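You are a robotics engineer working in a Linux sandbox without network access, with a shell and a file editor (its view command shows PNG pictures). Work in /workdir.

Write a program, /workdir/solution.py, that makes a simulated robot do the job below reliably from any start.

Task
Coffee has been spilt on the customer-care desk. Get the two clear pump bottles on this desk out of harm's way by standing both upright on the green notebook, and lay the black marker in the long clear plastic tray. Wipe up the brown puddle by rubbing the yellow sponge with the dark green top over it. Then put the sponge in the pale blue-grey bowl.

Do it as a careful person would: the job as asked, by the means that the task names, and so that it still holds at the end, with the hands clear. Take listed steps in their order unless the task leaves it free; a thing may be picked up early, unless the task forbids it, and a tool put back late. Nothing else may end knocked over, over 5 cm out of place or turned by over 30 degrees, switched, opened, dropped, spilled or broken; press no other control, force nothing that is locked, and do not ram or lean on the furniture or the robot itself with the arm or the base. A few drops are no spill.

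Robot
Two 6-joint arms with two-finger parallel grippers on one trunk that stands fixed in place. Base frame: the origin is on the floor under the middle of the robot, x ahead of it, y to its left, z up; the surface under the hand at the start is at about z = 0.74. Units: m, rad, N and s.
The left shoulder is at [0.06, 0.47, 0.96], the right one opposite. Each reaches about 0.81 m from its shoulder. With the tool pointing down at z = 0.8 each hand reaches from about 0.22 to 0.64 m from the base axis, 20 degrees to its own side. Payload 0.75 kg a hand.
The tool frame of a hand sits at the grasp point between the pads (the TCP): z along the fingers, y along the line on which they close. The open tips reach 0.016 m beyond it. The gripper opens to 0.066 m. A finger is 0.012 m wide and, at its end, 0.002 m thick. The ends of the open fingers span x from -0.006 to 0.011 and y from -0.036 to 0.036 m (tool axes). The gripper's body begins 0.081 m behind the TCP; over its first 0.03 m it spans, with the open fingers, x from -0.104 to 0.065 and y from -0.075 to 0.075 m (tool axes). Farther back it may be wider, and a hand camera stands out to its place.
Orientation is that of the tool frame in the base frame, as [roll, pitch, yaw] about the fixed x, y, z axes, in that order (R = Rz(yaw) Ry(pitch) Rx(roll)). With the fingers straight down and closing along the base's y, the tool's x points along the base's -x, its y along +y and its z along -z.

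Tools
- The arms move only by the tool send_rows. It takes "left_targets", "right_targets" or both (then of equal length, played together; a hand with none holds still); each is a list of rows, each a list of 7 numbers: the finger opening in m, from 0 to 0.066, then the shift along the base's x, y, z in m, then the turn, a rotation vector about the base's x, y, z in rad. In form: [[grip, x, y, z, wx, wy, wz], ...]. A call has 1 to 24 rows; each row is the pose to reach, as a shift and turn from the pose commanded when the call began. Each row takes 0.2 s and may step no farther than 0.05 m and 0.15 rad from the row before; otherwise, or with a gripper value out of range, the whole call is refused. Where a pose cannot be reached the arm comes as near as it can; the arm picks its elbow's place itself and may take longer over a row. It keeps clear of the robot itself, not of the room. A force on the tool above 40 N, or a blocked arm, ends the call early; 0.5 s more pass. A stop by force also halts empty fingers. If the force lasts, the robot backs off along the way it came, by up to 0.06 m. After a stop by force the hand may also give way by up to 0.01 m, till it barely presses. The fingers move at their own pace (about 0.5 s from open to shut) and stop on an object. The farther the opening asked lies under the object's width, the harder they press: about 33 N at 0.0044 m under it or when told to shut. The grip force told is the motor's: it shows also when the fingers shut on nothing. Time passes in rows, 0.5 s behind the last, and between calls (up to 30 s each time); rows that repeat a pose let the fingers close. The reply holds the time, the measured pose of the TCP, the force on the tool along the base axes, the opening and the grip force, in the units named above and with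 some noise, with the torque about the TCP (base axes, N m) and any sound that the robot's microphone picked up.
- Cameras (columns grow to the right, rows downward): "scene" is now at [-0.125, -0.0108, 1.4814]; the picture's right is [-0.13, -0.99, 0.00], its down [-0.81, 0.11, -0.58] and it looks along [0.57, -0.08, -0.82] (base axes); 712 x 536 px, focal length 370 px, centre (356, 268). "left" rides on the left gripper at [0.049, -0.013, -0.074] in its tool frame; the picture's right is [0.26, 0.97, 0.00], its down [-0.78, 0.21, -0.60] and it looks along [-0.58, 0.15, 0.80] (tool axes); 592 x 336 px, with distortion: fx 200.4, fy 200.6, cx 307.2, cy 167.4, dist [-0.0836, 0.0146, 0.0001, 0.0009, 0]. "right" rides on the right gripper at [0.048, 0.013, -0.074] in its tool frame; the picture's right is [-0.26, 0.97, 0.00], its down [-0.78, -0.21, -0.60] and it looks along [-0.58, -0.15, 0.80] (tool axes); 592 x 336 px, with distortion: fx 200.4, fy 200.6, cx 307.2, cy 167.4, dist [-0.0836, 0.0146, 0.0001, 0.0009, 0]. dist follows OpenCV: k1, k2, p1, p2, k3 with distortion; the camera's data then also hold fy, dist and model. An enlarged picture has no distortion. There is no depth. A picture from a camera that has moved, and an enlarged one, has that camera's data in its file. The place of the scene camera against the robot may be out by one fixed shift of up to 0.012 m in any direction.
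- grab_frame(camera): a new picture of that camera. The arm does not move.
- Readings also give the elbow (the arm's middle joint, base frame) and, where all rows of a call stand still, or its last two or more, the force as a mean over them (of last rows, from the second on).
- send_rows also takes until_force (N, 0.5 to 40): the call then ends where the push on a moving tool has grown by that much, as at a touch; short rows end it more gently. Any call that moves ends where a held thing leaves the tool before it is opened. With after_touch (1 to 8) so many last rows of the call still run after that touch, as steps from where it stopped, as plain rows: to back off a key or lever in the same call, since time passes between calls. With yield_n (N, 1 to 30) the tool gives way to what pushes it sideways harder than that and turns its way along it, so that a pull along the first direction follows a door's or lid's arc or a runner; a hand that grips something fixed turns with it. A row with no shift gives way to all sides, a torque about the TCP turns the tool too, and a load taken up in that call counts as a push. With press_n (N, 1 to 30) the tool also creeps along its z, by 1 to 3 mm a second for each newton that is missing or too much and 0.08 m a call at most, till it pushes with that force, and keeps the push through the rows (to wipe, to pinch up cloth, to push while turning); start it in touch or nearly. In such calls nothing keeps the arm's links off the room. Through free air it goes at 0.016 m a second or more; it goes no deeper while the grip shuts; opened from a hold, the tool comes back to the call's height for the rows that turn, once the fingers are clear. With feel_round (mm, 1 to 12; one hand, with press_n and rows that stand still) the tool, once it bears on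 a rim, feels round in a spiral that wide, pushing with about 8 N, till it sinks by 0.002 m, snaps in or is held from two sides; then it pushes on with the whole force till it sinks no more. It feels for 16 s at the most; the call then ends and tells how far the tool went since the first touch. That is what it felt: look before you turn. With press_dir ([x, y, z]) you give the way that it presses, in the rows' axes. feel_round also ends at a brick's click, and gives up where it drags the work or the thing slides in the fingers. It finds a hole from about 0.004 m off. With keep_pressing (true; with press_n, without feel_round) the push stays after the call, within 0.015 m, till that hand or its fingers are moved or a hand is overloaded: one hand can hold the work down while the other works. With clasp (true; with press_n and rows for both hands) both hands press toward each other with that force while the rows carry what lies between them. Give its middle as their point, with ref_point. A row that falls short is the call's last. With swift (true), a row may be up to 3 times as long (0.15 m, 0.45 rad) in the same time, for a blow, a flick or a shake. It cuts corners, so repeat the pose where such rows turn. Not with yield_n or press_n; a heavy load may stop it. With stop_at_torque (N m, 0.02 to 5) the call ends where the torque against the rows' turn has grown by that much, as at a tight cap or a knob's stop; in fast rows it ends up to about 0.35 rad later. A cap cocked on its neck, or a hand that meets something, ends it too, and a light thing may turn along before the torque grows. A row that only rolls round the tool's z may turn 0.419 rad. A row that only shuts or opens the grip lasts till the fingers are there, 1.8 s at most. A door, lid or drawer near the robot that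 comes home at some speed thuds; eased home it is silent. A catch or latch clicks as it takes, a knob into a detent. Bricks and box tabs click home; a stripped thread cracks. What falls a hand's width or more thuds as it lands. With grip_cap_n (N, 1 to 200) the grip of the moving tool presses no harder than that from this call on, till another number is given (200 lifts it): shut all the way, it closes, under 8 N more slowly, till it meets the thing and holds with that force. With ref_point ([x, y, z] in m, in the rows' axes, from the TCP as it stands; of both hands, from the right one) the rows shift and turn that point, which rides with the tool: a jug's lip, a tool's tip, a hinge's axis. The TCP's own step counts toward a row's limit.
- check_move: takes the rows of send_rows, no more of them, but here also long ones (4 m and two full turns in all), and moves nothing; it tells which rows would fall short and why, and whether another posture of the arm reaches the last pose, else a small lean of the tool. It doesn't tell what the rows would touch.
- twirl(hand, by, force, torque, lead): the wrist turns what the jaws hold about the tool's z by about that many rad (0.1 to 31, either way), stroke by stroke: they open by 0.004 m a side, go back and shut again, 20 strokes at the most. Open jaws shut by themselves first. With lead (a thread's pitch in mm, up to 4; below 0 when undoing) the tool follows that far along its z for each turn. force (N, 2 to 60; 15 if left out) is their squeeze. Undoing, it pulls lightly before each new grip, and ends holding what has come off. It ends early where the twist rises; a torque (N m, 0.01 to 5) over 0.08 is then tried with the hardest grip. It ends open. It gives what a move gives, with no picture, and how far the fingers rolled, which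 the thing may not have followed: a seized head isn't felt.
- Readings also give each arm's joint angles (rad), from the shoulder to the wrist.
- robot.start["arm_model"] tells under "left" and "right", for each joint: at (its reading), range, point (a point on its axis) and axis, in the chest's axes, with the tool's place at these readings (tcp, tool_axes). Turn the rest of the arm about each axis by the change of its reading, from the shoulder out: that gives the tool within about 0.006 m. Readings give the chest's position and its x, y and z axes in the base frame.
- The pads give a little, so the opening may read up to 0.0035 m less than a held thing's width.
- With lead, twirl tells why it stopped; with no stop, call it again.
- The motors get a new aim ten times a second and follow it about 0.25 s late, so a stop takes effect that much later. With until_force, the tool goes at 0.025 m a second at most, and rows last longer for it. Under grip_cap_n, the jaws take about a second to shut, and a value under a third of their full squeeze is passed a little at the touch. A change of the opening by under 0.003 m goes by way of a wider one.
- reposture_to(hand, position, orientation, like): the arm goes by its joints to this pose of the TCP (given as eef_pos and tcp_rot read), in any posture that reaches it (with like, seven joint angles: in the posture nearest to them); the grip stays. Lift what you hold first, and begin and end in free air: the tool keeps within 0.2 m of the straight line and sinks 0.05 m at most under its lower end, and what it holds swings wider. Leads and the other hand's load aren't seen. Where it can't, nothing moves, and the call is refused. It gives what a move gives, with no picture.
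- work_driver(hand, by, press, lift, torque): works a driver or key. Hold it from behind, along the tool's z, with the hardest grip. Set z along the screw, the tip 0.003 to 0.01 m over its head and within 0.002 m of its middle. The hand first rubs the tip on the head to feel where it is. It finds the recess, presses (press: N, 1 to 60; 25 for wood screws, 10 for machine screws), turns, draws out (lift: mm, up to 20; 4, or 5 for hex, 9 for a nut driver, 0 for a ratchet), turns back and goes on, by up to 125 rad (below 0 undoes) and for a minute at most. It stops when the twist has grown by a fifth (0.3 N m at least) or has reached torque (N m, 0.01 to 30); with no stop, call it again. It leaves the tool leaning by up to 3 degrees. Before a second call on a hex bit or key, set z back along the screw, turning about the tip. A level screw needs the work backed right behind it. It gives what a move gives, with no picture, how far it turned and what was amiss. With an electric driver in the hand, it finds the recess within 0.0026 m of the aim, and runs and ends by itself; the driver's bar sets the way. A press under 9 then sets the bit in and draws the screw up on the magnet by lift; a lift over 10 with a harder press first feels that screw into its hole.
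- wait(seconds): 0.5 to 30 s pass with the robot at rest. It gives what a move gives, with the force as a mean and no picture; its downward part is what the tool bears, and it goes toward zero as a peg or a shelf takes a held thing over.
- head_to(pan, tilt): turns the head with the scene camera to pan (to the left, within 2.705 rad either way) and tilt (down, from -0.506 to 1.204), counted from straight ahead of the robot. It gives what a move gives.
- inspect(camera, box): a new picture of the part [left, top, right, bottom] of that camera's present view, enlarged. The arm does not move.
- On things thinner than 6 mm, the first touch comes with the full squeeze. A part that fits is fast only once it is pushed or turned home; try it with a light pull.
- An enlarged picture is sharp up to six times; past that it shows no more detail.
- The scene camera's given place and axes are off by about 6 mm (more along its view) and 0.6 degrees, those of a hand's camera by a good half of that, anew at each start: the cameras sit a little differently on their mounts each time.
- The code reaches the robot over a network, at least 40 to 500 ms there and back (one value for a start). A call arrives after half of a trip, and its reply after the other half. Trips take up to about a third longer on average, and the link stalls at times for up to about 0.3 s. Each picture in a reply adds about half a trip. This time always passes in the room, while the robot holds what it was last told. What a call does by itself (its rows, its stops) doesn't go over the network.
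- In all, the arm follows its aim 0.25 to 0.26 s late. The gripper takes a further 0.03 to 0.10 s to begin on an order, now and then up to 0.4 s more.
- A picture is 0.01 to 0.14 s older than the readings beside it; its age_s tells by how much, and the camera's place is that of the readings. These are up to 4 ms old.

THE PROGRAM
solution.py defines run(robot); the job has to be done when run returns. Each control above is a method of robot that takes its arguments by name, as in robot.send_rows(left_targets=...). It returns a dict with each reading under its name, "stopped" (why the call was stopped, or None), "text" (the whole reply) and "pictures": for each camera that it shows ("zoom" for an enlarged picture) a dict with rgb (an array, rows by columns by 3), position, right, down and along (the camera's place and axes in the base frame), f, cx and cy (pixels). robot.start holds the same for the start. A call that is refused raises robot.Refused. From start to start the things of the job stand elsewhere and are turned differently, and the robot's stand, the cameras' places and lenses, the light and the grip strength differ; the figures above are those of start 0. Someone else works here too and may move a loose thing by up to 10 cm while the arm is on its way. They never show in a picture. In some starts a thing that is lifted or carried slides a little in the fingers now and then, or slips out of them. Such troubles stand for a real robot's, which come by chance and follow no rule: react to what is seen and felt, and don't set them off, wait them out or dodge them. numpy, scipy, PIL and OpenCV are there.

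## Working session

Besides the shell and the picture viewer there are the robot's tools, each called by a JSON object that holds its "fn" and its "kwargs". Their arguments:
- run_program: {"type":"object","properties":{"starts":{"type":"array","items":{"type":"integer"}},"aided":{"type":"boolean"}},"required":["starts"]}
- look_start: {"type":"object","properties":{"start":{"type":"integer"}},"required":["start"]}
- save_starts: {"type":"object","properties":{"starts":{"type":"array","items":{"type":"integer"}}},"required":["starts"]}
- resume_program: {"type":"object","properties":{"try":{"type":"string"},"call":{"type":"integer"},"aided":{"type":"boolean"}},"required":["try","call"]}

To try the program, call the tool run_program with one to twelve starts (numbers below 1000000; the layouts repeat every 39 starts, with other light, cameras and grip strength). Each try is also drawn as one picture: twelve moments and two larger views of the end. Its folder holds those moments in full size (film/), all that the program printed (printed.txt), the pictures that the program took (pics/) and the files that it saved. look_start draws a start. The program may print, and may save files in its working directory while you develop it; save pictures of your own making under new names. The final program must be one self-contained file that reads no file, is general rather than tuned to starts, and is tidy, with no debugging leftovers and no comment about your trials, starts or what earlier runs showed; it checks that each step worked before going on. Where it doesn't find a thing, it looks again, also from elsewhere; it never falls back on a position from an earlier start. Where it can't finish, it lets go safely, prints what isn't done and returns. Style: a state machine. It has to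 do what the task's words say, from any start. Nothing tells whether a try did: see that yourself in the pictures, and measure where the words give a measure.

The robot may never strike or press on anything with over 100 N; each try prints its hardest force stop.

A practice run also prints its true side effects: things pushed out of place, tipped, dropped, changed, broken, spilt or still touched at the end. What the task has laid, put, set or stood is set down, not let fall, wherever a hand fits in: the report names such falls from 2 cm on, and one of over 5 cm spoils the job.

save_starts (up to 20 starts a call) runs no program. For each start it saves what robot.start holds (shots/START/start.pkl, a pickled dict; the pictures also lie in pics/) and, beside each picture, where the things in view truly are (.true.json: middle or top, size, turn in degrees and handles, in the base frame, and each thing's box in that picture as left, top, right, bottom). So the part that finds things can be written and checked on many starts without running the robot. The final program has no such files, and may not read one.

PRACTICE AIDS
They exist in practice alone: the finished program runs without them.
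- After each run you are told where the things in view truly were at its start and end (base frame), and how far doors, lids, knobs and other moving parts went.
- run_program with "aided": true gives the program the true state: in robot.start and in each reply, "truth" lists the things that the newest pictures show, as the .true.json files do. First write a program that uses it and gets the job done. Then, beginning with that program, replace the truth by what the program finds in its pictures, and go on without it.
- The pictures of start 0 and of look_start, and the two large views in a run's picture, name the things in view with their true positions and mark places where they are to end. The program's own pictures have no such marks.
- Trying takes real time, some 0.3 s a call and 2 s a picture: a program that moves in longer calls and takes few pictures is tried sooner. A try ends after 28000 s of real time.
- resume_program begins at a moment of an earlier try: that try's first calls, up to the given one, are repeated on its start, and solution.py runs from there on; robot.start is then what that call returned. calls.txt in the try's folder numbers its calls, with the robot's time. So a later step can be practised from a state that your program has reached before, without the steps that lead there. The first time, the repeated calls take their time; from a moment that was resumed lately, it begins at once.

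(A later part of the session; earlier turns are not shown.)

{"fn": "run_program", "kwargs": {"starts": [1024,1025,1026,1027,1028,1029,1030,1031,1032,1033,1034,1035]}}

```text
start 1024: the program ran to its end; ended at 372 s after 188 calls; force stops 0; side effects: none; picture: runs/047_start1024/film.png
truly, at the start (base frame, m): front sanitizer bottle middle [0.478, 0.015, 0.835], turned -108.0 degrees; notebook middle [0.31, 0.245, 0.746], turned -77.0 degrees; back sanitizer bottle middle [0.483, -0.109, 0.831], turned 86.0 degrees; marker middle [0.43, -0.283, 0.749], turned -180.0 degrees; acrylic pen tray top [0.353, -0.38, 0.743], turned -180.0 degrees; sponge middle [0.271, 0.024, 0.756]; plastic bowl middle [0.288, -0.229, 0.768], turned 12.0 degrees; back sanitizer bottle pump middle [0.483, -0.105, 0.942], slid to -0.0 (shut 0.0, open 0.013); marker cap middle [0.429, -0.33, 0.75], turned -180.0 degrees; front sanitizer bottle pump middle [0.476, 0.019, 0.95], slid to -0.0 (shut 0.0, open 0.013); acrylic pen tray middle [0.353, -0.38, 0.764], turned -180.0 degrees; mug middle [0.54, 0.68, 0.787], turned 20.0 degrees; tick key middle [0.582, -0.32, 0.758], slid to 0.0 (shut 0.0, open 0.003); tab key middle [0.575, -0.338, 0.757], slid to 0.0 (shut 0.0, open 0.003); escape key middle [0.594, -0.302, 0.759], slid to 0.0 (shut 0.0, open 0.003); caps key middle [0.566, -0.356, 0.756], slid to 0.0 (shut 0.0, open 0.003)
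truly, at the end (base frame, m): front sanitizer bottle middle [0.366, 0.263, 0.848], turned -94.0 degrees; notebook middle [0.31, 0.245, 0.746], turned -78.0 degrees; back sanitizer bottle middle [0.278, 0.227, 0.844], turned 118.0 degrees; marker middle [0.363, -0.383, 0.753], turned 89.0 degrees; acrylic pen tray top [0.353, -0.382, 0.743], turned 178.0 degrees; sponge middle [0.285, -0.228, 0.761]; plastic bowl middle [0.288, -0.228, 0.768], turned 12.0 degrees; front sanitizer bottle pump middle [0.363, 0.267, 0.963], slid to -0.0 (shut 0.0, open 0.013); back sanitizer bottle pump middle [0.275, 0.231, 0.955], slid to -0.0 (shut 0.0, open 0.013); acrylic pen tray middle [0.353, -0.382, 0.764], turned 178.0 degrees; marker cap middle [0.315, -0.381, 0.754], turned 89.0 degrees; mug middle [0.54, 0.68, 0.787], turned 20.0 degrees; control key middle [0.541, -0.384, 0.754], slid to 0.0 (shut 0.0, open 0.003); function key middle [0.561, -0.398, 0.754], slid to 0.0 (shut 0.0, open 0.003); ticket card middle [0.52, 0.37, 0.74], turned -87.0 degrees; shift key middle [0.56, -0.374, 0.755], slid to 0.0 (shut 0.0, open 0.003)
truly, parts that move: back sanitizer bottle pump slides from 0 (shut) to 13 (open) mm: -0 at the start, -0 to -0 on the way, -0 at the end; front sanitizer bottle pump slides from 0 (shut) to 13 (open) mm: -0 at the start, -0 to -0 on the way, -0 at the end; tick key slides from 0 (shut) to 3 (open) mm: 0 at the start, 0 to 0 on the way, 0 at the end; tab key slides from 0 (shut) to 3 (open) mm: 0 at the start, 0 to 0 on the way, 0 at the end; escape key slides from 0 (shut) to 3 (open) mm: 0 at the start, 0 to 0 on the way, 0 at the end; caps key slides from 0 (shut) to 3 (open) mm: 0 at the start, 0 to 0 on the way, 0 at the end; control key slides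 from 0 (shut) to 3 (open) mm: 0 at the start, 0 to 0 on the way, 0 at the end; function key slides from 0 (shut) to 3 (open) mm: 0 at the start, 0 to 0 on the way, 0 at the end
The job is done.

start 1025: the program ran to its end; ended at 361 s after 173 calls; force stops 0; side effects: none; picture: runs/047_start1025/film.png
truly, at the start (base frame, m): front sanitizer bottle middle [0.446, -0.038, 0.835], turned -4.0 degrees; notebook middle [0.334, 0.164, 0.746], turned 64.0 degrees; back sanitizer bottle middle [0.581, -0.137, 0.831], turned 45.0 degrees; marker middle [0.43, -0.333, 0.749], turned -180.0 degrees; acrylic pen tray top [0.353, -0.43, 0.743], turned -180.0 degrees; sponge middle [0.265, -0.082, 0.756]; plastic bowl middle [0.275, -0.269, 0.768], turned 100.0 degrees; mug middle [0.54, 0.63, 0.787], turned 20.0 degrees; back sanitizer bottle pump middle [0.584, -0.134, 0.942], slid to -0.0 (shut 0.0, open 0.013); marker cap middle [0.429, -0.38, 0.75], turned -180.0 degrees; acrylic pen tray middle [0.353, -0.43, 0.764], turned -180.0 degrees; coaching phone hold key middle [0.626, 0.731, 0.823], slid to 0.0 (shut 0.0, open 0.002); coaching phone mute key middle [0.608, 0.731, 0.801], slid to 0.0 (shut 0.0, open 0.002); front sanitizer bottle pump middle [0.443, -0.041, 0.95], slid to -0.0 (shut 0.0, open 0.013); coaching phone speaker key middle [0.591, 0.731, 0.78], slid to 0.0 (shut 0.0, open 0.002); coaching phone three key middle [0.626, 0.765, 0.823], slid to 0.0 (shut 0.0, open 0.002)
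truly, at the end (base frame, m): front sanitizer bottle middle [0.309, 0.202, 0.848], turned 0.0 degrees; notebook middle [0.334, 0.164, 0.746], turned 63.0 degrees; back sanitizer bottle middle [0.377, 0.14, 0.844], turned 73.0 degrees; marker middle [0.36, -0.431, 0.753], turned 91.0 degrees; acrylic pen tray top [0.353, -0.43, 0.743], turned -180.0 degrees; sponge middle [0.273, -0.271, 0.761]; plastic bowl middle [0.272, -0.27, 0.768], turned 100.0 degrees; acrylic pen tray middle [0.353, -0.43, 0.764], turned -180.0 degrees; marker cap middle [0.312, -0.431, 0.754], turned 91.0 degrees; front sanitizer bottle pump middle [0.306, 0.199, 0.963], slid to -0.0 (shut 0.0, open 0.013); mug middle [0.54, 0.63, 0.787], turned 20.0 degrees; control key middle [0.541, -0.434, 0.754], slid to 0.0 (shut 0.0, open 0.003); back sanitizer bottle pump middle [0.378, 0.144, 0.955], slid to -0.0 (shut 0.0, open 0.013); function key middle [0.561, -0.448, 0.754], slid to 0.0 (shut 0.0, open 0.003); shift key middle [0.56, -0.424, 0.755], slid to 0.0 (shut 0.0, open 0.003); alt key middle [0.58, -0.461, 0.754], slid to 0.0 (shut 0.0, open 0.003)
truly, parts that move: back sanitizer bottle pump slides from 0 (shut) to 13 (open) mm: -0 at the start, -0 to -0 on the way, -0 at the end; coaching phone hold key slides from 0 (shut) to 2 (open) mm: 0 at the start, 0 to 0 on the way, 0 at the end; coaching phone mute key slides from 0 (shut) to 2 (open) mm: 0 at the start, 0 to 0 on the way, 0 at the end; front sanitizer bottle pump slides from 0 (shut) to 13 (open) mm: -0 at the start, -0 to -0 on the way, -0 at the end; coaching phone speaker key slides from 0 (shut) to 2 (open) mm: 0 at the start, 0 to 0 on the way, 0 at the end; coaching phone three key slides from 0 (shut) to 2 (open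) mm: 0 at the start, 0 to 0 on the way, 0 at the end; control key slides from 0 (shut) to 3 (open) mm: 0 at the start, 0 to 0 on the way, 0 at the end; caps key slides from 0 (shut) to 3 (open) mm: 0 at the start, 0 to 0 on the way, 0 at the end
The job is done.

start 1026: the program ran to its end; ended at 326 s after 179 calls; force stops 0; side effects: none; picture: runs/047_start1026/film.png
truly, at the start (base frame, m): front sanitizer bottle middle [0.539, -0.083, 0.835], turned 177.0 degrees; notebook middle [0.348, 0.111, 0.746], turned 83.0 degrees; back sanitizer bottle middle [0.611, -0.159, 0.831], turned -6.0 degrees; marker middle [0.48, -0.283, 0.749], turned -180.0 degrees; acrylic pen tray top [0.402, -0.38, 0.743], turned 180.0 degrees; sponge middle [0.271, -0.042, 0.756]; plastic bowl middle [0.329, -0.226, 0.768], turned -7.0 degrees; back sanitizer bottle pump middle [0.615, -0.159, 0.942], slid to -0.0 (shut 0.0, open 0.013); front sanitizer bottle pump middle [0.542, -0.08, 0.95], slid to -0.0 (shut 0.0, open 0.013); marker cap middle [0.479, -0.331, 0.75], turned -180.0 degrees; acrylic pen tray middle [0.402, -0.38, 0.764], turned 180.0 degrees; control key middle [0.591, -0.384, 0.754], slid to 0.0 (shut 0.0, open 0.003); caps key middle [0.616, -0.356, 0.756], slid to 0.0 (shut 0.0, open 0.003); tab key middle [0.625, -0.339, 0.757], slid to 0.0 (shut 0.0, open 0.003); tick key middle [0.632, -0.32, 0.758], slid to 0.0 (shut 0.0, open 0.003); shift key middle [0.609, -0.374, 0.755], slid to 0.0 (shut 0.0, open 0.003)
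truly, at the end (base frame, m): front sanitizer bottle middle [0.404, 0.125, 0.848], turned -163.0 degrees; notebook middle [0.348, 0.111, 0.746], turned 83.0 degrees; back sanitizer bottle middle [0.308, 0.114, 0.844], turned 28.0 degrees; marker middle [0.418, -0.388, 0.753], turned 92.0 degrees; acrylic pen tray top [0.402, -0.387, 0.743], turned -179.0 degrees; sponge middle [0.331, -0.223, 0.761]; plastic bowl middle [0.33, -0.224, 0.768], turned -7.0 degrees; marker cap middle [0.371, -0.389, 0.754], turned 92.0 degrees; acrylic pen tray middle [0.402, -0.387, 0.764], turned -179.0 degrees; front sanitizer bottle pump middle [0.406, 0.129, 0.963], slid to -0.0 (shut 0.0, open 0.013); back sanitizer bottle pump middle [0.312, 0.116, 0.955], slid to -0.0 (shut 0.0, open 0.013); mug middle [0.59, 0.68, 0.787], turned 20.0 degrees; control key middle [0.591, -0.384, 0.754], slid to 0.0 (shut 0.0, open 0.003); ticket card middle [0.57, 0.37, 0.74], turned -87.0 degrees; function key middle [0.611, -0.398, 0.754], slid to 0.0 (shut 0.0, open 0.003)
truly, parts that move: back sanitizer bottle pump slides from 0 (shut) to 13 (open) mm: -0 at the start, -0 to -0 on the way, -0 at the end; front sanitizer bottle pump slides from 0 (shut) to 13 (open) mm: -0 at the start, -0 to -0 on the way, -0 at the end; control key slides from 0 (shut) to 3 (open) mm: 0 at the start, 0 to 0 on the way, 0 at the end; caps key slides from 0 (shut) to 3 (open) mm: 0 at the start, 0 to 0 on the way, 0 at the end; tab key slides from 0 (shut) to 3 (open) mm: 0 at the start, 0 to 0 on the way, 0 at the end; tick key slides from 0 (shut) to 3 (open) mm: 0 at the start, 0 to 0 on the way, 0 at the end; shift key slides from 0 (shut) to 3 (open) mm: 0 at the start, 0 to 0 on the way, 0 at the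 end; function key slides from 0 (shut) to 3 (open) mm: 0 at the start, 0 to 0 on the way, 0 at the end
The job is done.

start 1027: the program ran to its end; ended at 341 s after 178 calls; force stops 0; side effects: none; picture: runs/047_start1027/film.png
truly, at the start (base frame, m): front sanitizer bottle middle [0.506, -0.021, 0.835], turned 166.0 degrees; notebook middle [0.303, 0.129, 0.746], turned 171.0 degrees; back sanitizer bottle middle [0.604, -0.128, 0.831], turned 119.0 degrees; marker middle [0.43, -0.333, 0.749], turned -180.0 degrees; acrylic pen tray top [0.352, -0.43, 0.743], turned 180.0 degrees; sponge middle [0.263, -0.084, 0.756]; plastic bowl middle [0.287, -0.267, 0.768], turned -6.0 degrees; back sanitizer bottle pump middle [0.602, -0.125, 0.942], slid to -0.0 (shut 0.0, open 0.013); mug middle [0.54, 0.63, 0.787], turned 20.0 degrees; marker cap middle [0.429, -0.38, 0.75], turned -180.0 degrees; front sanitizer bottle pump middle [0.51, -0.019, 0.95], slid to -0.0 (shut 0.0, open 0.013); acrylic pen tray middle [0.352, -0.43, 0.764], turned 180.0 degrees; tick key middle [0.582, -0.37, 0.758], slid to 0.0 (shut 0.0, open 0.003); coaching phone hold key middle [0.627, 0.731, 0.823], slid to 0.0 (shut 0.0, open 0.002); escape key middle [0.594, -0.352, 0.759], slid to 0.0 (shut 0.0, open 0.003); tab key middle [0.575, -0.389, 0.757], slid to 0.0 (shut 0.0, open 0.003)
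truly, at the end (base frame, m): front sanitizer bottle middle [0.297, 0.18, 0.848], turned -170.0 degrees; notebook middle [0.303, 0.129, 0.746], turned 171.0 degrees; back sanitizer bottle middle [0.305, 0.082, 0.844], turned 153.0 degrees; marker middle [0.364, -0.433, 0.753], turned 94.0 degrees; acrylic pen tray top [0.352, -0.432, 0.743], turned -179.0 degrees; sponge middle [0.287, -0.267, 0.76]; plastic bowl middle [0.287, -0.267, 0.768], turned -8.0 degrees; acrylic pen tray middle [0.352, -0.432, 0.764], turned -179.0 degrees; marker cap middle [0.317, -0.435, 0.754], turned 94.0 degrees; front sanitizer bottle pump middle [0.3, 0.184, 0.963], slid to -0.0 (shut 0.0, open 0.013); mug middle [0.54, 0.63, 0.787], turned 20.0 degrees; control key middle [0.541, -0.434, 0.754], slid to 0.0 (shut 0.0, open 0.003); function key middle [0.561, -0.448, 0.754], slid to 0.0 (shut 0.0, open 0.003); shift key middle [0.559, -0.424, 0.755], slid to 0.0 (shut 0.0, open 0.003); alt key middle [0.58, -0.461, 0.754], slid to 0.0 (shut 0.0, open 0.003); caps key middle [0.566, -0.406, 0.756], slid to 0.0 (shut 0.0, open 0.003)
truly, parts that move: back sanitizer bottle pump slides from 0 (shut) to 13 (open) mm: -0 at the start, -0 to -0 on the way, -0 at the end; front sanitizer bottle pump slides from 0 (shut) to 13 (open) mm: -0 at the start, -0 to -0 on the way, -0 at the end; tick key slides from 0 (shut) to 3 (open) mm: 0 at the start, 0 to 0 on the way, 0 at the end; coaching phone hold key slides from 0 (shut) to 2 (open) mm: 0 at the start, 0 to 0 on the way, 0 at the end; escape key slides from 0 (shut) to 3 (open) mm: 0 at the start, 0 to 0 on the way, 0 at the end; tab key slides from 0 (shut) to 3 (open) mm: 0 at the start, 0 to 0 on the way, 0 at the end; caps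 key slides from 0 (shut) to 3 (open) mm: 0 at the start, 0 to 0 on the way, 0 at the end; control key slides from 0 (shut) to 3 (open) mm: 0 at the start, 0 to 0 on the way, 0 at the end
The job is done.

start 1028: the program ran to its end; ended at 347 s after 184 calls; force stops 0; side effects: none; picture: runs/047_start1028/film.png
truly, at the start (base frame, m): front sanitizer bottle middle [0.522, 0.119, 0.835], turned -175.0 degrees; notebook middle [0.31, 0.293, 0.746], turned 84.0 degrees; back sanitizer bottle middle [0.625, 0.074, 0.831], turned -32.0 degrees; marker middle [0.48, -0.183, 0.749], turned -180.0 degrees; acrylic pen tray top [0.402, -0.28, 0.743], turned 180.0 degrees; sponge middle [0.258, 0.06, 0.756]; plastic bowl middle [0.336, -0.114, 0.768], turned -79.0 degrees; front sanitizer bottle pump middle [0.525, 0.122, 0.95], slid to -0.0 (shut 0.0, open 0.013); acrylic pen tray middle [0.402, -0.28, 0.764], turned 180.0 degrees; marker cap middle [0.479, -0.231, 0.75], turned -180.0 degrees; back sanitizer bottle pump middle [0.629, 0.072, 0.942], slid to -0.0 (shut 0.0, open 0.013); control key middle [0.591, -0.284, 0.754], slid to 0.0 (shut 0.0, open 0.003); tick key middle [0.632, -0.22, 0.758], slid to 0.0 (shut 0.0, open 0.003); tab key middle [0.625, -0.239, 0.757], slid to 0.0 (shut 0.0, open 0.003); caps key middle [0.616, -0.256, 0.756], slid to 0.0 (shut 0.0, open 0.003); escape key middle [0.644, -0.202, 0.759], slid to 0.0 (shut 0.0, open 0.003)
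truly, at the end (base frame, m): front sanitizer bottle middle [0.362, 0.305, 0.848], turned -171.0 degrees; notebook middle [0.31, 0.293, 0.746], turned 84.0 degrees; back sanitizer bottle middle [0.262, 0.289, 0.844], turned -41.0 degrees; marker middle [0.407, -0.283, 0.753], turned 91.0 degrees; acrylic pen tray top [0.403, -0.282, 0.743], turned -180.0 degrees; sponge middle [0.332, -0.105, 0.762]; plastic bowl middle [0.335, -0.112, 0.768], turned -79.0 degrees; front sanitizer bottle pump middle [0.364, 0.309, 0.963], slid to -0.0 (shut 0.0, open 0.013); back sanitizer bottle pump middle [0.265, 0.287, 0.955], slid to -0.0 (shut 0.0, open 0.013); marker cap middle [0.36, -0.283, 0.754], turned 91.0 degrees; acrylic pen tray middle [0.403, -0.282, 0.764], turned -180.0 degrees; ticket card middle [0.57, 0.47, 0.74], turned -87.0 degrees
truly, parts that move: front sanitizer bottle pump slides from 0 (shut) to 13 (open) mm: -0 at the start, -0 to -0 on the way, -0 at the end; back sanitizer bottle pump slides from 0 (shut) to 13 (open) mm: -0 at the start, -0 to -0 on the way, -0 at the end; control key slides from 0 (shut) to 3 (open) mm: 0 at the start, 0 to 0 on the way, 0 at the end; tick key slides from 0 (shut) to 3 (open) mm: 0 at the start, 0 to 0 on the way, 0 at the end; tab key slides from 0 (shut) to 3 (open) mm: 0 at the start, 0 to 0 on the way, 0 at the end; caps key slides from 0 (shut) to 3 (open) mm: 0 at the start, 0 to 0 on the way, 0 at the end; escape key slides from 0 (shut) to 3 (open) mm: 0 at the start, 0 to 0 on the way, 0 at the end; one key slides from 0 (shut) to 3 (open) mm: 0 at the start, 0 to 0 on the way, 0 at the end
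The job is done.

start 1029: the program ran to its end; ended at 484 s after 225 calls; force stops 1, the hardest at 40 N; side effects: none; picture: runs/047_start1029/film.png
truly, at the start (base frame, m): front sanitizer bottle middle [0.547, 0.059, 0.835], turned 172.0 degrees; notebook middle [0.331, 0.297, 0.746], turned -51.0 degrees; back sanitizer bottle middle [0.576, -0.034, 0.831], turned 124.0 degrees; marker middle [0.48, -0.233, 0.749], turned -180.0 degrees; acrylic pen tray top [0.402, -0.33, 0.743], turned 180.0 degrees; sponge middle [0.281, 0.074, 0.756]; plastic bowl middle [0.322, -0.164, 0.768], turned 88.0 degrees; front sanitizer bottle pump middle [0.55, 0.061, 0.95], slid to -0.0 (shut 0.0, open 0.013); back sanitizer bottle pump middle [0.573, -0.031, 0.942], slid to -0.0 (shut 0.0, open 0.013); acrylic pen tray middle [0.402, -0.33, 0.764], turned 180.0 degrees; marker cap middle [0.479, -0.281, 0.75], turned -180.0 degrees; extension card middle [0.56, 0.26, 0.74], turned -94.0 degrees; tick key middle [0.632, -0.27, 0.758], slid to 0.0 (shut 0.0, open 0.003); control key middle [0.591, -0.334, 0.754], slid to 0.0 (shut 0.0, open 0.003); tab key middle [0.625, -0.289, 0.757], slid to 0.0 (shut 0.0, open 0.003); caps key middle [0.616, -0.306, 0.756], slid to 0.0 (shut 0.0, open 0.003)
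truly, at the end (base frame, m): front sanitizer bottle middle [0.373, 0.306, 0.848], turned -174.0 degrees; notebook middle [0.331, 0.297, 0.746], turned -51.0 degrees; back sanitizer bottle middle [0.293, 0.278, 0.844], turned 128.0 degrees; marker middle [0.413, -0.326, 0.753], turned 92.0 degrees; acrylic pen tray top [0.403, -0.328, 0.743], turned -179.0 degrees; sponge middle [0.319, -0.16, 0.761]; plastic bowl middle [0.318, -0.161, 0.768], turned 87.0 degrees; front sanitizer bottle pump middle [0.376, 0.31, 0.963], slid to -0.0 (shut 0.0, open 0.013); back sanitizer bottle pump middle [0.29, 0.281, 0.955], slid to -0.0 (shut 0.0, open 0.013); marker cap middle [0.366, -0.327, 0.754], turned 92.0 degrees; acrylic pen tray middle [0.403, -0.328, 0.764], turned -179.0 degrees; ticket card middle [0.57, 0.42, 0.74], turned -87.0 degrees; mug middle [0.59, 0.73, 0.787], turned 20.0 degrees
truly, parts that move: front sanitizer bottle pump slides from 0 (shut) to 13 (open) mm: -0 at the start, -0 to -0 on the way, -0 at the end; back sanitizer bottle pump slides from 0 (shut) to 13 (open) mm: -0 at the start, -0 to -0 on the way, -0 at the end; tick key slides from 0 (shut) to 3 (open) mm: 0 at the start, 0 to 0 on the way, 0 at the end; control key slides from 0 (shut) to 3 (open) mm: 0 at the start, 0 to 0 on the way, 0 at the end; tab key slides from 0 (shut) to 3 (open) mm: 0 at the start, 0 to 0 on the way, 0 at the end; caps key slides from 0 (shut) to 3 (open) mm: 0 at the start, 0 to 0 on the way, 0 at the end; escape key slides from 0 (shut) to 3 (open) mm: 0 at the start, 0 to 0 on the way, 0 at the end; one key slides from 0 (shut) to 3 (open) mm: 0 at the start, 0 to 0 on the way, 0 at the end
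The job is done.

start 1030: the program ran to its end; ended at 377 s after 182 calls; force stops 0; side effects: none; picture: runs/047_start1030/film.png
truly, at the start (base frame, m): front sanitizer bottle middle [0.487, -0.079, 0.835], turned -8.0 degrees; notebook middle [0.356, 0.12, 0.746], turned -10.0 degrees; back sanitizer bottle middle [0.662, -0.107, 0.831], turned 33.0 degrees; marker middle [0.43, -0.333, 0.749], turned -180.0 degrees; acrylic pen tray top [0.352, -0.43, 0.743], turned 180.0 degrees; sponge middle [0.261, -0.081, 0.756]; plastic bowl middle [0.274, -0.264, 0.768], turned 83.0 degrees; front sanitizer bottle pump middle [0.484, -0.082, 0.95], slid to -0.0 (shut 0.0, open 0.013); marker cap middle [0.429, -0.38, 0.75], turned -180.0 degrees; acrylic pen tray middle [0.352, -0.43, 0.764], turned 180.0 degrees; control key middle [0.541, -0.434, 0.754], slid to 0.0 (shut 0.0, open 0.003); caps key middle [0.566, -0.406, 0.756], slid to 0.0 (shut 0.0, open 0.003); tab key middle [0.575, -0.389, 0.757], slid to 0.0 (shut 0.0, open 0.003); tick key middle [0.582, -0.37, 0.758], slid to 0.0 (shut 0.0, open 0.003); shift key middle [0.559, -0.424, 0.755], slid to 0.0 (shut 0.0, open 0.003); back sanitizer bottle pump middle [0.665, -0.105, 0.942], slid to -0.0 (shut 0.0, open 0.013)
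truly, at the end (base frame, m): front sanitizer bottle middle [0.357, 0.166, 0.848], turned 14.0 degrees; notebook middle [0.356, 0.12, 0.746], turned -10.0 degrees; back sanitizer bottle middle [0.371, 0.064, 0.844], turned 62.0 degrees; marker middle [0.366, -0.432, 0.753], turned 95.0 degrees; acrylic pen tray top [0.353, -0.432, 0.743], turned -179.0 degrees; sponge middle [0.274, -0.263, 0.76]; plastic bowl middle [0.273, -0.262, 0.768], turned 82.0 degrees; acrylic pen tray middle [0.353, -0.432, 0.764], turned -179.0 degrees; marker cap middle [0.318, -0.436, 0.754], turned 95.0 degrees; mug middle [0.54, 0.63, 0.787], turned 20.0 degrees; front sanitizer bottle pump middle [0.355, 0.163, 0.963], slid to -0.0 (shut 0.0, open 0.013); control key middle [0.541, -0.434, 0.754], slid to 0.0 (shut 0.0, open 0.003); function key middle [0.561, -0.448, 0.754], slid to 0.0 (shut 0.0, open 0.003); shift key middle [0.559, -0.424, 0.755], slid to 0.0 (shut 0.0, open 0.003); alt key middle [0.58, -0.461, 0.754], slid to 0.0 (shut 0.0, open 0.003); caps key middle [0.566, -0.406, 0.756], slid to 0.0 (shut 0.0, open 0.003)
truly, parts that move: front sanitizer bottle pump slides from 0 (shut) to 13 (open) mm: -0 at the start, -0 to -0 on the way, -0 at the end; control key slides from 0 (shut) to 3 (open) mm: 0 at the start, 0 to 0 on the way, 0 at the end; caps key slides from 0 (shut) to 3 (open) mm: 0 at the start, 0 to 0 on the way, 0 at the end; tab key slides from 0 (shut) to 3 (open) mm: 0 at the start, 0 to 0 on the way, 0 at the end; tick key slides from 0 (shut) to 3 (open) mm: 0 at the start, 0 to 0 on the way, 0 at the end; shift key slides from 0 (shut) to 3 (open) mm: 0 at the start, 0 to 0 on the way, 0 at the end; back sanitizer bottle pump slides from 0 (shut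) to 13 (open) mm: -0 at the start, -0 to -0 on the way, -0 at the end; escape key slides from 0 (shut) to 3 (open) mm: 0 at the start, 0 to 0 on the way, 0 at the end
The job is done.

start 1031: the program ran to its end; ended at 347 s after 187 calls; force stops 0; side effects: none; picture: runs/047_start1031/film.png
truly, at the start (base frame, m): front sanitizer bottle middle [0.571, -0.044, 0.835], turned 30.0 degrees; notebook middle [0.366, 0.177, 0.746], turned 33.0 degrees; back sanitizer bottle middle [0.606, -0.139, 0.831], turned 76.0 degrees; marker middle [0.53, -0.333, 0.749], turned -180.0 degrees; acrylic pen tray top [0.453, -0.43, 0.743], turned -180.0 degrees; sponge middle [0.333, -0.121, 0.756]; plastic bowl middle [0.39, -0.26, 0.768], turned -180.0 degrees; back sanitizer bottle pump middle [0.607, -0.135, 0.942], slid to -0.0 (shut 0.0, open 0.013); front sanitizer bottle pump middle [0.57, -0.048, 0.95], slid to -0.0 (shut 0.0, open 0.013); acrylic pen tray middle [0.453, -0.43, 0.764], turned -180.0 degrees; marker cap middle [0.529, -0.38, 0.75], turned -180.0 degrees; mug middle [0.64, 0.63, 0.787], turned 20.0 degrees; control key middle [0.641, -0.434, 0.754], slid to 0.0 (shut 0.0, open 0.003); tick key middle [0.682, -0.37, 0.758], slid to 0.0 (shut 0.0, open 0.003); tab key middle [0.675, -0.388, 0.757], slid to 0.0 (shut 0.0, open 0.003); caps key middle [0.666, -0.406, 0.756], slid to 0.0 (shut 0.0, open 0.003)
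truly, at the end (base frame, m): front sanitizer bottle middle [0.356, 0.227, 0.848], turned 34.0 degrees; notebook middle [0.366, 0.177, 0.746], turned 33.0 degrees; back sanitizer bottle middle [0.392, 0.136, 0.844], turned 107.0 degrees; marker middle [0.462, -0.427, 0.753], turned 89.0 degrees; acrylic pen tray top [0.453, -0.428, 0.743], turned 179.0 degrees; sponge middle [0.389, -0.255, 0.761]; plastic bowl middle [0.39, -0.254, 0.768], turned -179.0 degrees; front sanitizer bottle pump middle [0.356, 0.223, 0.963], slid to -0.0 (shut 0.0, open 0.013); marker cap middle [0.414, -0.426, 0.754], turned 89.0 degrees; acrylic pen tray middle [0.453, -0.428, 0.764], turned 179.0 degrees; back sanitizer bottle pump middle [0.39, 0.14, 0.955], slid to -0.0 (shut 0.0, open 0.013); mug middle [0.64, 0.63, 0.787], turned 20.0 degrees
truly, parts that move: back sanitizer bottle pump slides from 0 (shut) to 13 (open) mm: -0 at the start, -0 to -0 on the way, -0 at the end; front sanitizer bottle pump slides from 0 (shut) to 13 (open) mm: -0 at the start, -0 to -0 on the way, -0 at the end; control key slides from 0 (shut) to 3 (open) mm: 0 at the start, 0 to 0 on the way, 0 at the end; tick key slides from 0 (shut) to 3 (open) mm: 0 at the start, 0 to 0 on the way, 0 at the end; tab key slides from 0 (shut) to 3 (open) mm: 0 at the start, 0 to 0 on the way, 0 at the end; caps key slides from 0 (shut) to 3 (open) mm: 0 at the start, 0 to 0 on the way, 0 at the end; escape key slides from 0 (shut) to 3 (open) mm: 0 at the start, 0 to 0 on the way, 0 at the end; one key slides from 0 (shut) to 3 (open) mm: 0 at the start, 0 to 0 on the way, 0 at the end
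The job is done.

start 1032: the program ran to its end; ended at 334 s after 181 calls; force stops 0; side effects: none; picture: runs/047_start1032/film.png
truly, at the start (base frame, m): front sanitizer bottle middle [0.508, -0.04, 0.835], turned 163.0 degrees; notebook middle [0.326, 0.122, 0.746], turned 63.0 degrees; back sanitizer bottle middle [0.633, -0.119, 0.831], turned 29.0 degrees; marker middle [0.43, -0.333, 0.749], turned -180.0 degrees; acrylic pen tray top [0.353, -0.43, 0.743], turned -180.0 degrees; sponge middle [0.262, -0.07, 0.756]; plastic bowl middle [0.3, -0.248, 0.768], turned -9.0 degrees; marker cap middle [0.429, -0.38, 0.75], turned -180.0 degrees; mug middle [0.54, 0.63, 0.787], turned 20.0 degrees; back sanitizer bottle pump middle [0.636, -0.117, 0.942], slid to -0.0 (shut 0.0, open 0.013); acrylic pen tray middle [0.353, -0.43, 0.764], turned -180.0 degrees; front sanitizer bottle pump middle [0.512, -0.038, 0.95], slid to -0.0 (shut 0.0, open 0.013); tick key middle [0.582, -0.37, 0.758], slid to 0.0 (shut 0.0, open 0.003); tab key middle [0.575, -0.388, 0.757], slid to 0.0 (shut 0.0, open 0.003); caps key middle [0.566, -0.406, 0.756], slid to 0.0 (shut 0.0, open 0.003); control key middle [0.541, -0.434, 0.754], slid to 0.0 (shut 0.0, open 0.003)
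truly, at the end (base frame, m): front sanitizer bottle middle [0.285, 0.167, 0.848], turned -170.0 degrees; notebook middle [0.326, 0.122, 0.746], turned 63.0 degrees; back sanitizer bottle middle [0.369, 0.111, 0.844], turned 60.0 degrees; marker middle [0.363, -0.434, 0.753], turned 88.0 degrees; acrylic pen tray top [0.353, -0.434, 0.743], turned 177.0 degrees; sponge middle [0.3, -0.253, 0.76]; plastic bowl middle [0.3, -0.252, 0.768], turned -9.0 degrees; acrylic pen tray middle [0.353, -0.434, 0.764], turned 177.0 degrees; marker cap middle [0.316, -0.432, 0.754], turned 88.0 degrees; front sanitizer bottle pump middle [0.287, 0.171, 0.963], slid to -0.0 (shut 0.0, open 0.013); mug middle [0.54, 0.63, 0.787], turned 20.0 degrees; control key middle [0.541, -0.434, 0.754], slid to 0.0 (shut 0.0, open 0.003); function key middle [0.561, -0.448, 0.754], slid to 0.0 (shut 0.0, open 0.003); shift key middle [0.56, -0.424, 0.755], slid to 0.0 (shut 0.0, open 0.003); alt key middle [0.58, -0.461, 0.754], slid to 0.0 (shut 0.0, open 0.003); caps key middle [0.566, -0.406, 0.756], slid to 0.0 (shut 0.0, open 0.003)
truly, parts that move: back sanitizer bottle pump slides from 0 (shut) to 13 (open) mm: -0 at the start, -0 to -0 on the way, -0 at the end; front sanitizer bottle pump slides from 0 (shut) to 13 (open) mm: -0 at the start, -0 to -0 on the way, -0 at the end; tick key slides from 0 (shut) to 3 (open) mm: 0 at the start, 0 to 0 on the way, 0 at the end; tab key slides from 0 (shut) to 3 (open) mm: 0 at the start, 0 to 0 on the way, 0 at the end; caps key slides from 0 (shut) to 3 (open) mm: 0 at the start, 0 to 0 on the way, 0 at the end; control key slides from 0 (shut) to 3 (open) mm: 0 at the start, 0 to 0 on the way, 0 at the end; escape key slides from 0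 (shut) to 3 (open) mm: 0 at the start, 0 to 0 on the way, 0 at the end; function key slides from 0 (shut) to 3 (open) mm: 0 at the start, 0 to 0 on the way, 0 at the end
The job is done.

start 1033: the program ran to its end; ended at 823 s after 378 calls; force stops 0; side effects: sponge tipped; picture: runs/047_start1033/film.png
truly, at the start (base frame, m): front sanitizer bottle middle [0.467, -0.032, 0.835], turned -144.0 degrees; notebook middle [0.288, 0.099, 0.746], turned 21.0 degrees; back sanitizer bottle middle [0.624, -0.134, 0.831], turned -23.0 degrees; marker middle [0.43, -0.333, 0.749], turned -180.0 degrees; acrylic pen tray top [0.353, -0.43, 0.743], turned -180.0 degrees; sponge middle [0.251, -0.094, 0.756]; plastic bowl middle [0.293, -0.274, 0.768], turned 32.0 degrees; mug middle [0.54, 0.63, 0.787], turned 20.0 degrees; coaching phone speaker key middle [0.591, 0.731, 0.78], slid to 0.0 (shut 0.0, open 0.002); coaching phone mute key middle [0.608, 0.731, 0.801], slid to 0.0 (shut 0.0, open 0.002); coaching phone hold key middle [0.626, 0.731, 0.823], slid to 0.0 (shut 0.0, open 0.002); coaching phone hash key middle [0.591, 0.765, 0.78], slid to 0.0 (shut 0.0, open 0.002); coaching phone nine key middle [0.603, 0.765, 0.795], slid to 0.0 (shut 0.0, open 0.002); coaching phone six key middle [0.615, 0.765, 0.809], slid to 0.0 (shut 0.0, open 0.002); coaching phone three key middle [0.626, 0.765, 0.823], slid to 0.0 (shut 0.0, open 0.002); coaching phone zero key middle [0.591, 0.786, 0.78], slid to 0.0 (shut 0.0, open 0.002)
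truly, at the end (base frame, m): front sanitizer bottle middle [0.255, 0.173, 0.848], turned -137.0 degrees; notebook middle [0.288, 0.099, 0.746], turned 21.0 degrees; back sanitizer bottle middle [0.326, 0.087, 0.844], turned 15.0 degrees; marker middle [0.365, -0.433, 0.753], turned 85.0 degrees; acrylic pen tray top [0.353, -0.433, 0.743], turned 177.0 degrees; sponge middle [0.328, -0.114, 0.772]; plastic bowl middle [0.293, -0.274, 0.768], turned 32.0 degrees; acrylic pen tray middle [0.353, -0.433, 0.764], turned 177.0 degrees; marker cap middle [0.318, -0.428, 0.754], turned 85.0 degrees; front sanitizer bottle pump middle [0.255, 0.177, 0.963], slid to -0.0 (shut 0.0, open 0.013); mug middle [0.54, 0.63, 0.787], turned 20.0 degrees; control key middle [0.541, -0.434, 0.754], slid to 0.0 (shut 0.0, open 0.003); function key middle [0.561, -0.448, 0.754], slid to 0.0 (shut 0.0, open 0.003); shift key middle [0.56, -0.424, 0.755], slid to 0.0 (shut 0.0, open 0.003); alt key middle [0.58, -0.461, 0.754], slid to 0.0 (shut 0.0, open 0.003); caps key middle [0.566, -0.406, 0.756], slid to 0.0 (shut 0.0, open 0.003)
truly, parts that move: coaching phone speaker key slides from 0 (shut) to 2 (open) mm: 0 at the start, 0 to 0 on the way, 0 at the end; coaching phone mute key slides from 0 (shut) to 2 (open) mm: 0 at the start, 0 to 0 on the way, 0 at the end; coaching phone hold key slides from 0 (shut) to 2 (open) mm: 0 at the start, 0 to 0 on the way, 0 at the end; coaching phone hash key slides from 0 (shut) to 2 (open) mm: 0 at the start, 0 to 0 on the way, 0 at the end; coaching phone nine key slides from 0 (shut) to 2 (open) mm: 0 at the start, 0 to 0 on the way, 0 at the end; coaching phone six key slides from 0 (shut) to 2 (open) mm: 0 at the start, 0 to 0 on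 the way, 0 at the end; coaching phone three key slides from 0 (shut) to 2 (open) mm: 0 at the start, 0 to 0 on the way, 0 at the end; coaching phone zero key slides from 0 (shut) to 2 (open) mm: 0 at the start, 0 to 0 on the way, 0 at the end
Setback in wipe: the fingers do not hold the sponge well
Setback in survey: not to be seen: sponge
Setback in survey: not to be seen: sponge
Setback in survey: not to be seen: sponge
Setback in survey: not to be seen: sponge
Not done: wiping up the puddle; putting the sponge in the bowl

start 1034: the program ran to its end; ended at 329 s after 181 calls; force stops 0; side effects: none; picture: runs/047_start1034/film.png
truly, at the start (base frame, m): front sanitizer bottle middle [0.581, -0.042, 0.835], turned 26.0 degrees; notebook middle [0.388, 0.156, 0.746], turned -123.0 degrees; back sanitizer bottle middle [0.664, -0.138, 0.831], turned -14.0 degrees; marker middle [0.53, -0.333, 0.749], turned -180.0 degrees; acrylic pen tray top [0.452, -0.43, 0.743], turned 180.0 degrees; sponge middle [0.367, -0.094, 0.756]; plastic bowl middle [0.396, -0.278, 0.768], turned 98.0 degrees; front sanitizer bottle pump middle [0.58, -0.046, 0.95], slid to -0.0 (shut 0.0, open 0.013); acrylic pen tray middle [0.452, -0.43, 0.764], turned 180.0 degrees; marker cap middle [0.529, -0.381, 0.75], turned -180.0 degrees; back sanitizer bottle pump middle [0.668, -0.139, 0.942], slid to -0.0 (shut 0.0, open 0.013); extension card middle [0.61, 0.16, 0.74], turned -94.0 degrees; control key middle [0.641, -0.434, 0.754], slid to 0.0 (shut 0.0, open 0.003); caps key middle [0.666, -0.406, 0.756], slid to 0.0 (shut 0.0, open 0.003); shift key middle [0.659, -0.424, 0.755], slid to 0.0 (shut 0.0, open 0.003); tab key middle [0.675, -0.389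, 0.757], slid to 0.0 (shut 0.0, open 0.003)
truly, at the end (base frame, m): front sanitizer bottle middle [0.357, 0.188, 0.848], turned 53.0 degrees; notebook middle [0.388, 0.156, 0.746], turned -123.0 degrees; back sanitizer bottle middle [0.411, 0.112, 0.844], turned 16.0 degrees; marker middle [0.465, -0.436, 0.753], turned 94.0 degrees; acrylic pen tray top [0.452, -0.434, 0.743], turned -178.0 degrees; sponge middle [0.397, -0.278, 0.76]; plastic bowl middle [0.397, -0.277, 0.768], turned 98.0 degrees; marker cap middle [0.418, -0.438, 0.754], turned 94.0 degrees; acrylic pen tray middle [0.452, -0.434, 0.764], turned -178.0 degrees; front sanitizer bottle pump middle [0.357, 0.184, 0.963], slid to -0.0 (shut 0.0, open 0.013); back sanitizer bottle pump middle [0.415, 0.113, 0.955], slid to -0.0 (shut 0.0, open 0.013); mug middle [0.64, 0.63, 0.787], turned 20.0 degrees
truly, parts that move: front sanitizer bottle pump slides from 0 (shut) to 13 (open) mm: -0 at the start, -0 to -0 on the way, -0 at the end; back sanitizer bottle pump slides from 0 (shut) to 13 (open) mm: -0 at the start, -0 to -0 on the way, -0 at the end; control key slides from 0 (shut) to 3 (open) mm: 0 at the start, 0 to 0 on the way, 0 at the end; caps key slides from 0 (shut) to 3 (open) mm: 0 at the start, 0 to 0 on the way, 0 at the end; shift key slides from 0 (shut) to 3 (open) mm: 0 at the start, 0 to 0 on the way, 0 at the end; tab key slides from 0 (shut) to 3 (open) mm: 0 at the start, 0 to 0 on the way, 0 at the end; tick key slides from 0 (shut) to 3 (open) mm: 0 at the start, 0 to 0 on the way, 0 at the end; escape key slides from 0 (shut) to 3 (open) mm: 0 at the start, 0 to 0 on the way, 0 at the end
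The job is done.

start 1035: the program ran to its end; ended at 366 s after 181 calls; force stops 0; side effects: none; picture: runs/047_start1035/film.png
truly, at the start (base frame, m): front sanitizer bottle middle [0.505, -0.027, 0.835], turned 43.0 degrees; notebook middle [0.341, 0.166, 0.746], turned 76.0 degrees; back sanitizer bottle middle [0.533, -0.144, 0.831], turned -42.0 degrees; marker middle [0.43, -0.333, 0.749], turned -180.0 degrees; acrylic pen tray top [0.352, -0.43, 0.743], turned 180.0 degrees; sponge middle [0.253, -0.131, 0.756]; plastic bowl middle [0.29, -0.26, 0.768], turned 180.0 degrees; back sanitizer bottle pump middle [0.536, -0.147, 0.942], slid to -0.0 (shut 0.0, open 0.013); marker cap middle [0.429, -0.38, 0.75], turned -180.0 degrees; mug middle [0.54, 0.63, 0.787], turned 20.0 degrees; acrylic pen tray middle [0.352, -0.43, 0.764], turned 180.0 degrees; control key middle [0.541, -0.434, 0.754], slid to 0.0 (shut 0.0, open 0.003); caps key middle [0.566, -0.406, 0.756], slid to 0.0 (shut 0.0, open 0.003); tab key middle [0.575, -0.389, 0.757], slid to 0.0 (shut 0.0, open 0.003); tick key middle [0.582, -0.37, 0.758], slid to 0.0 (shut 0.0, open 0.003); shift key middle [0.559, -0.424, 0.755], slid to 0.0 (shut 0.0, open 0.003)
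truly, at the end (base frame, m): front sanitizer bottle middle [0.399, 0.171, 0.848], turned 50.0 degrees; notebook middle [0.341, 0.166, 0.746], turned 76.0 degrees; back sanitizer bottle middle [0.286, 0.154, 0.844], turned -6.0 degrees; marker middle [0.365, -0.433, 0.753], turned 91.0 degrees; acrylic pen tray top [0.352, -0.432, 0.743], turned -180.0 degrees; sponge middle [0.294, -0.271, 0.76]; plastic bowl middle [0.293, -0.271, 0.768], turned -179.0 degrees; acrylic pen tray middle [0.352, -0.432, 0.764], turned -180.0 degrees; marker cap middle [0.317, -0.433, 0.754], turned 91.0 degrees; mug middle [0.54, 0.63, 0.787], turned 20.0 degrees; front sanitizer bottle pump middle [0.399, 0.167, 0.963], slid to -0.0 (shut 0.0, open 0.013); back sanitizer bottle pump middle [0.29, 0.154, 0.955], slid to -0.0 (shut 0.0, open 0.013); control key middle [0.541, -0.434, 0.754], slid to 0.0 (shut 0.0, open 0.003); function key middle [0.561, -0.448, 0.754], slid to 0.0 (shut 0.0, open 0.003); shift key middle [0.559, -0.424, 0.755], slid to 0.0 (shut 0.0, open 0.003); alt key middle [0.58, -0.461, 0.754], slid to 0.0 (shut 0.0, open 0.003)
truly, parts that move: back sanitizer bottle pump slides from 0 (shut) to 13 (open) mm: -0 at the start, -0 to -0 on the way, -0 at the end; control key slides from 0 (shut) to 3 (open) mm: 0 at the start, 0 to 0 on the way, 0 at the end; caps key slides from 0 (shut) to 3 (open) mm: 0 at the start, 0 to 0 on the way, 0 at the end; tab key slides from 0 (shut) to 3 (open) mm: 0 at the start, 0 to 0 on the way, 0 at the end; tick key slides from 0 (shut) to 3 (open) mm: 0 at the start, 0 to 0 on the way, 0 at the end; shift key slides from 0 (shut) to 3 (open) mm: 0 at the start, 0 to 0 on the way, 0 at the end; escape key slides from 0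 (shut) to 3 (open) mm: 0 at the start, 0 to 0 on the way, 0 at the end; function key slides from 0 (shut) to 3 (open) mm: 0 at the start, 0 to 0 on the way, 0 at the end
The job is done.
```

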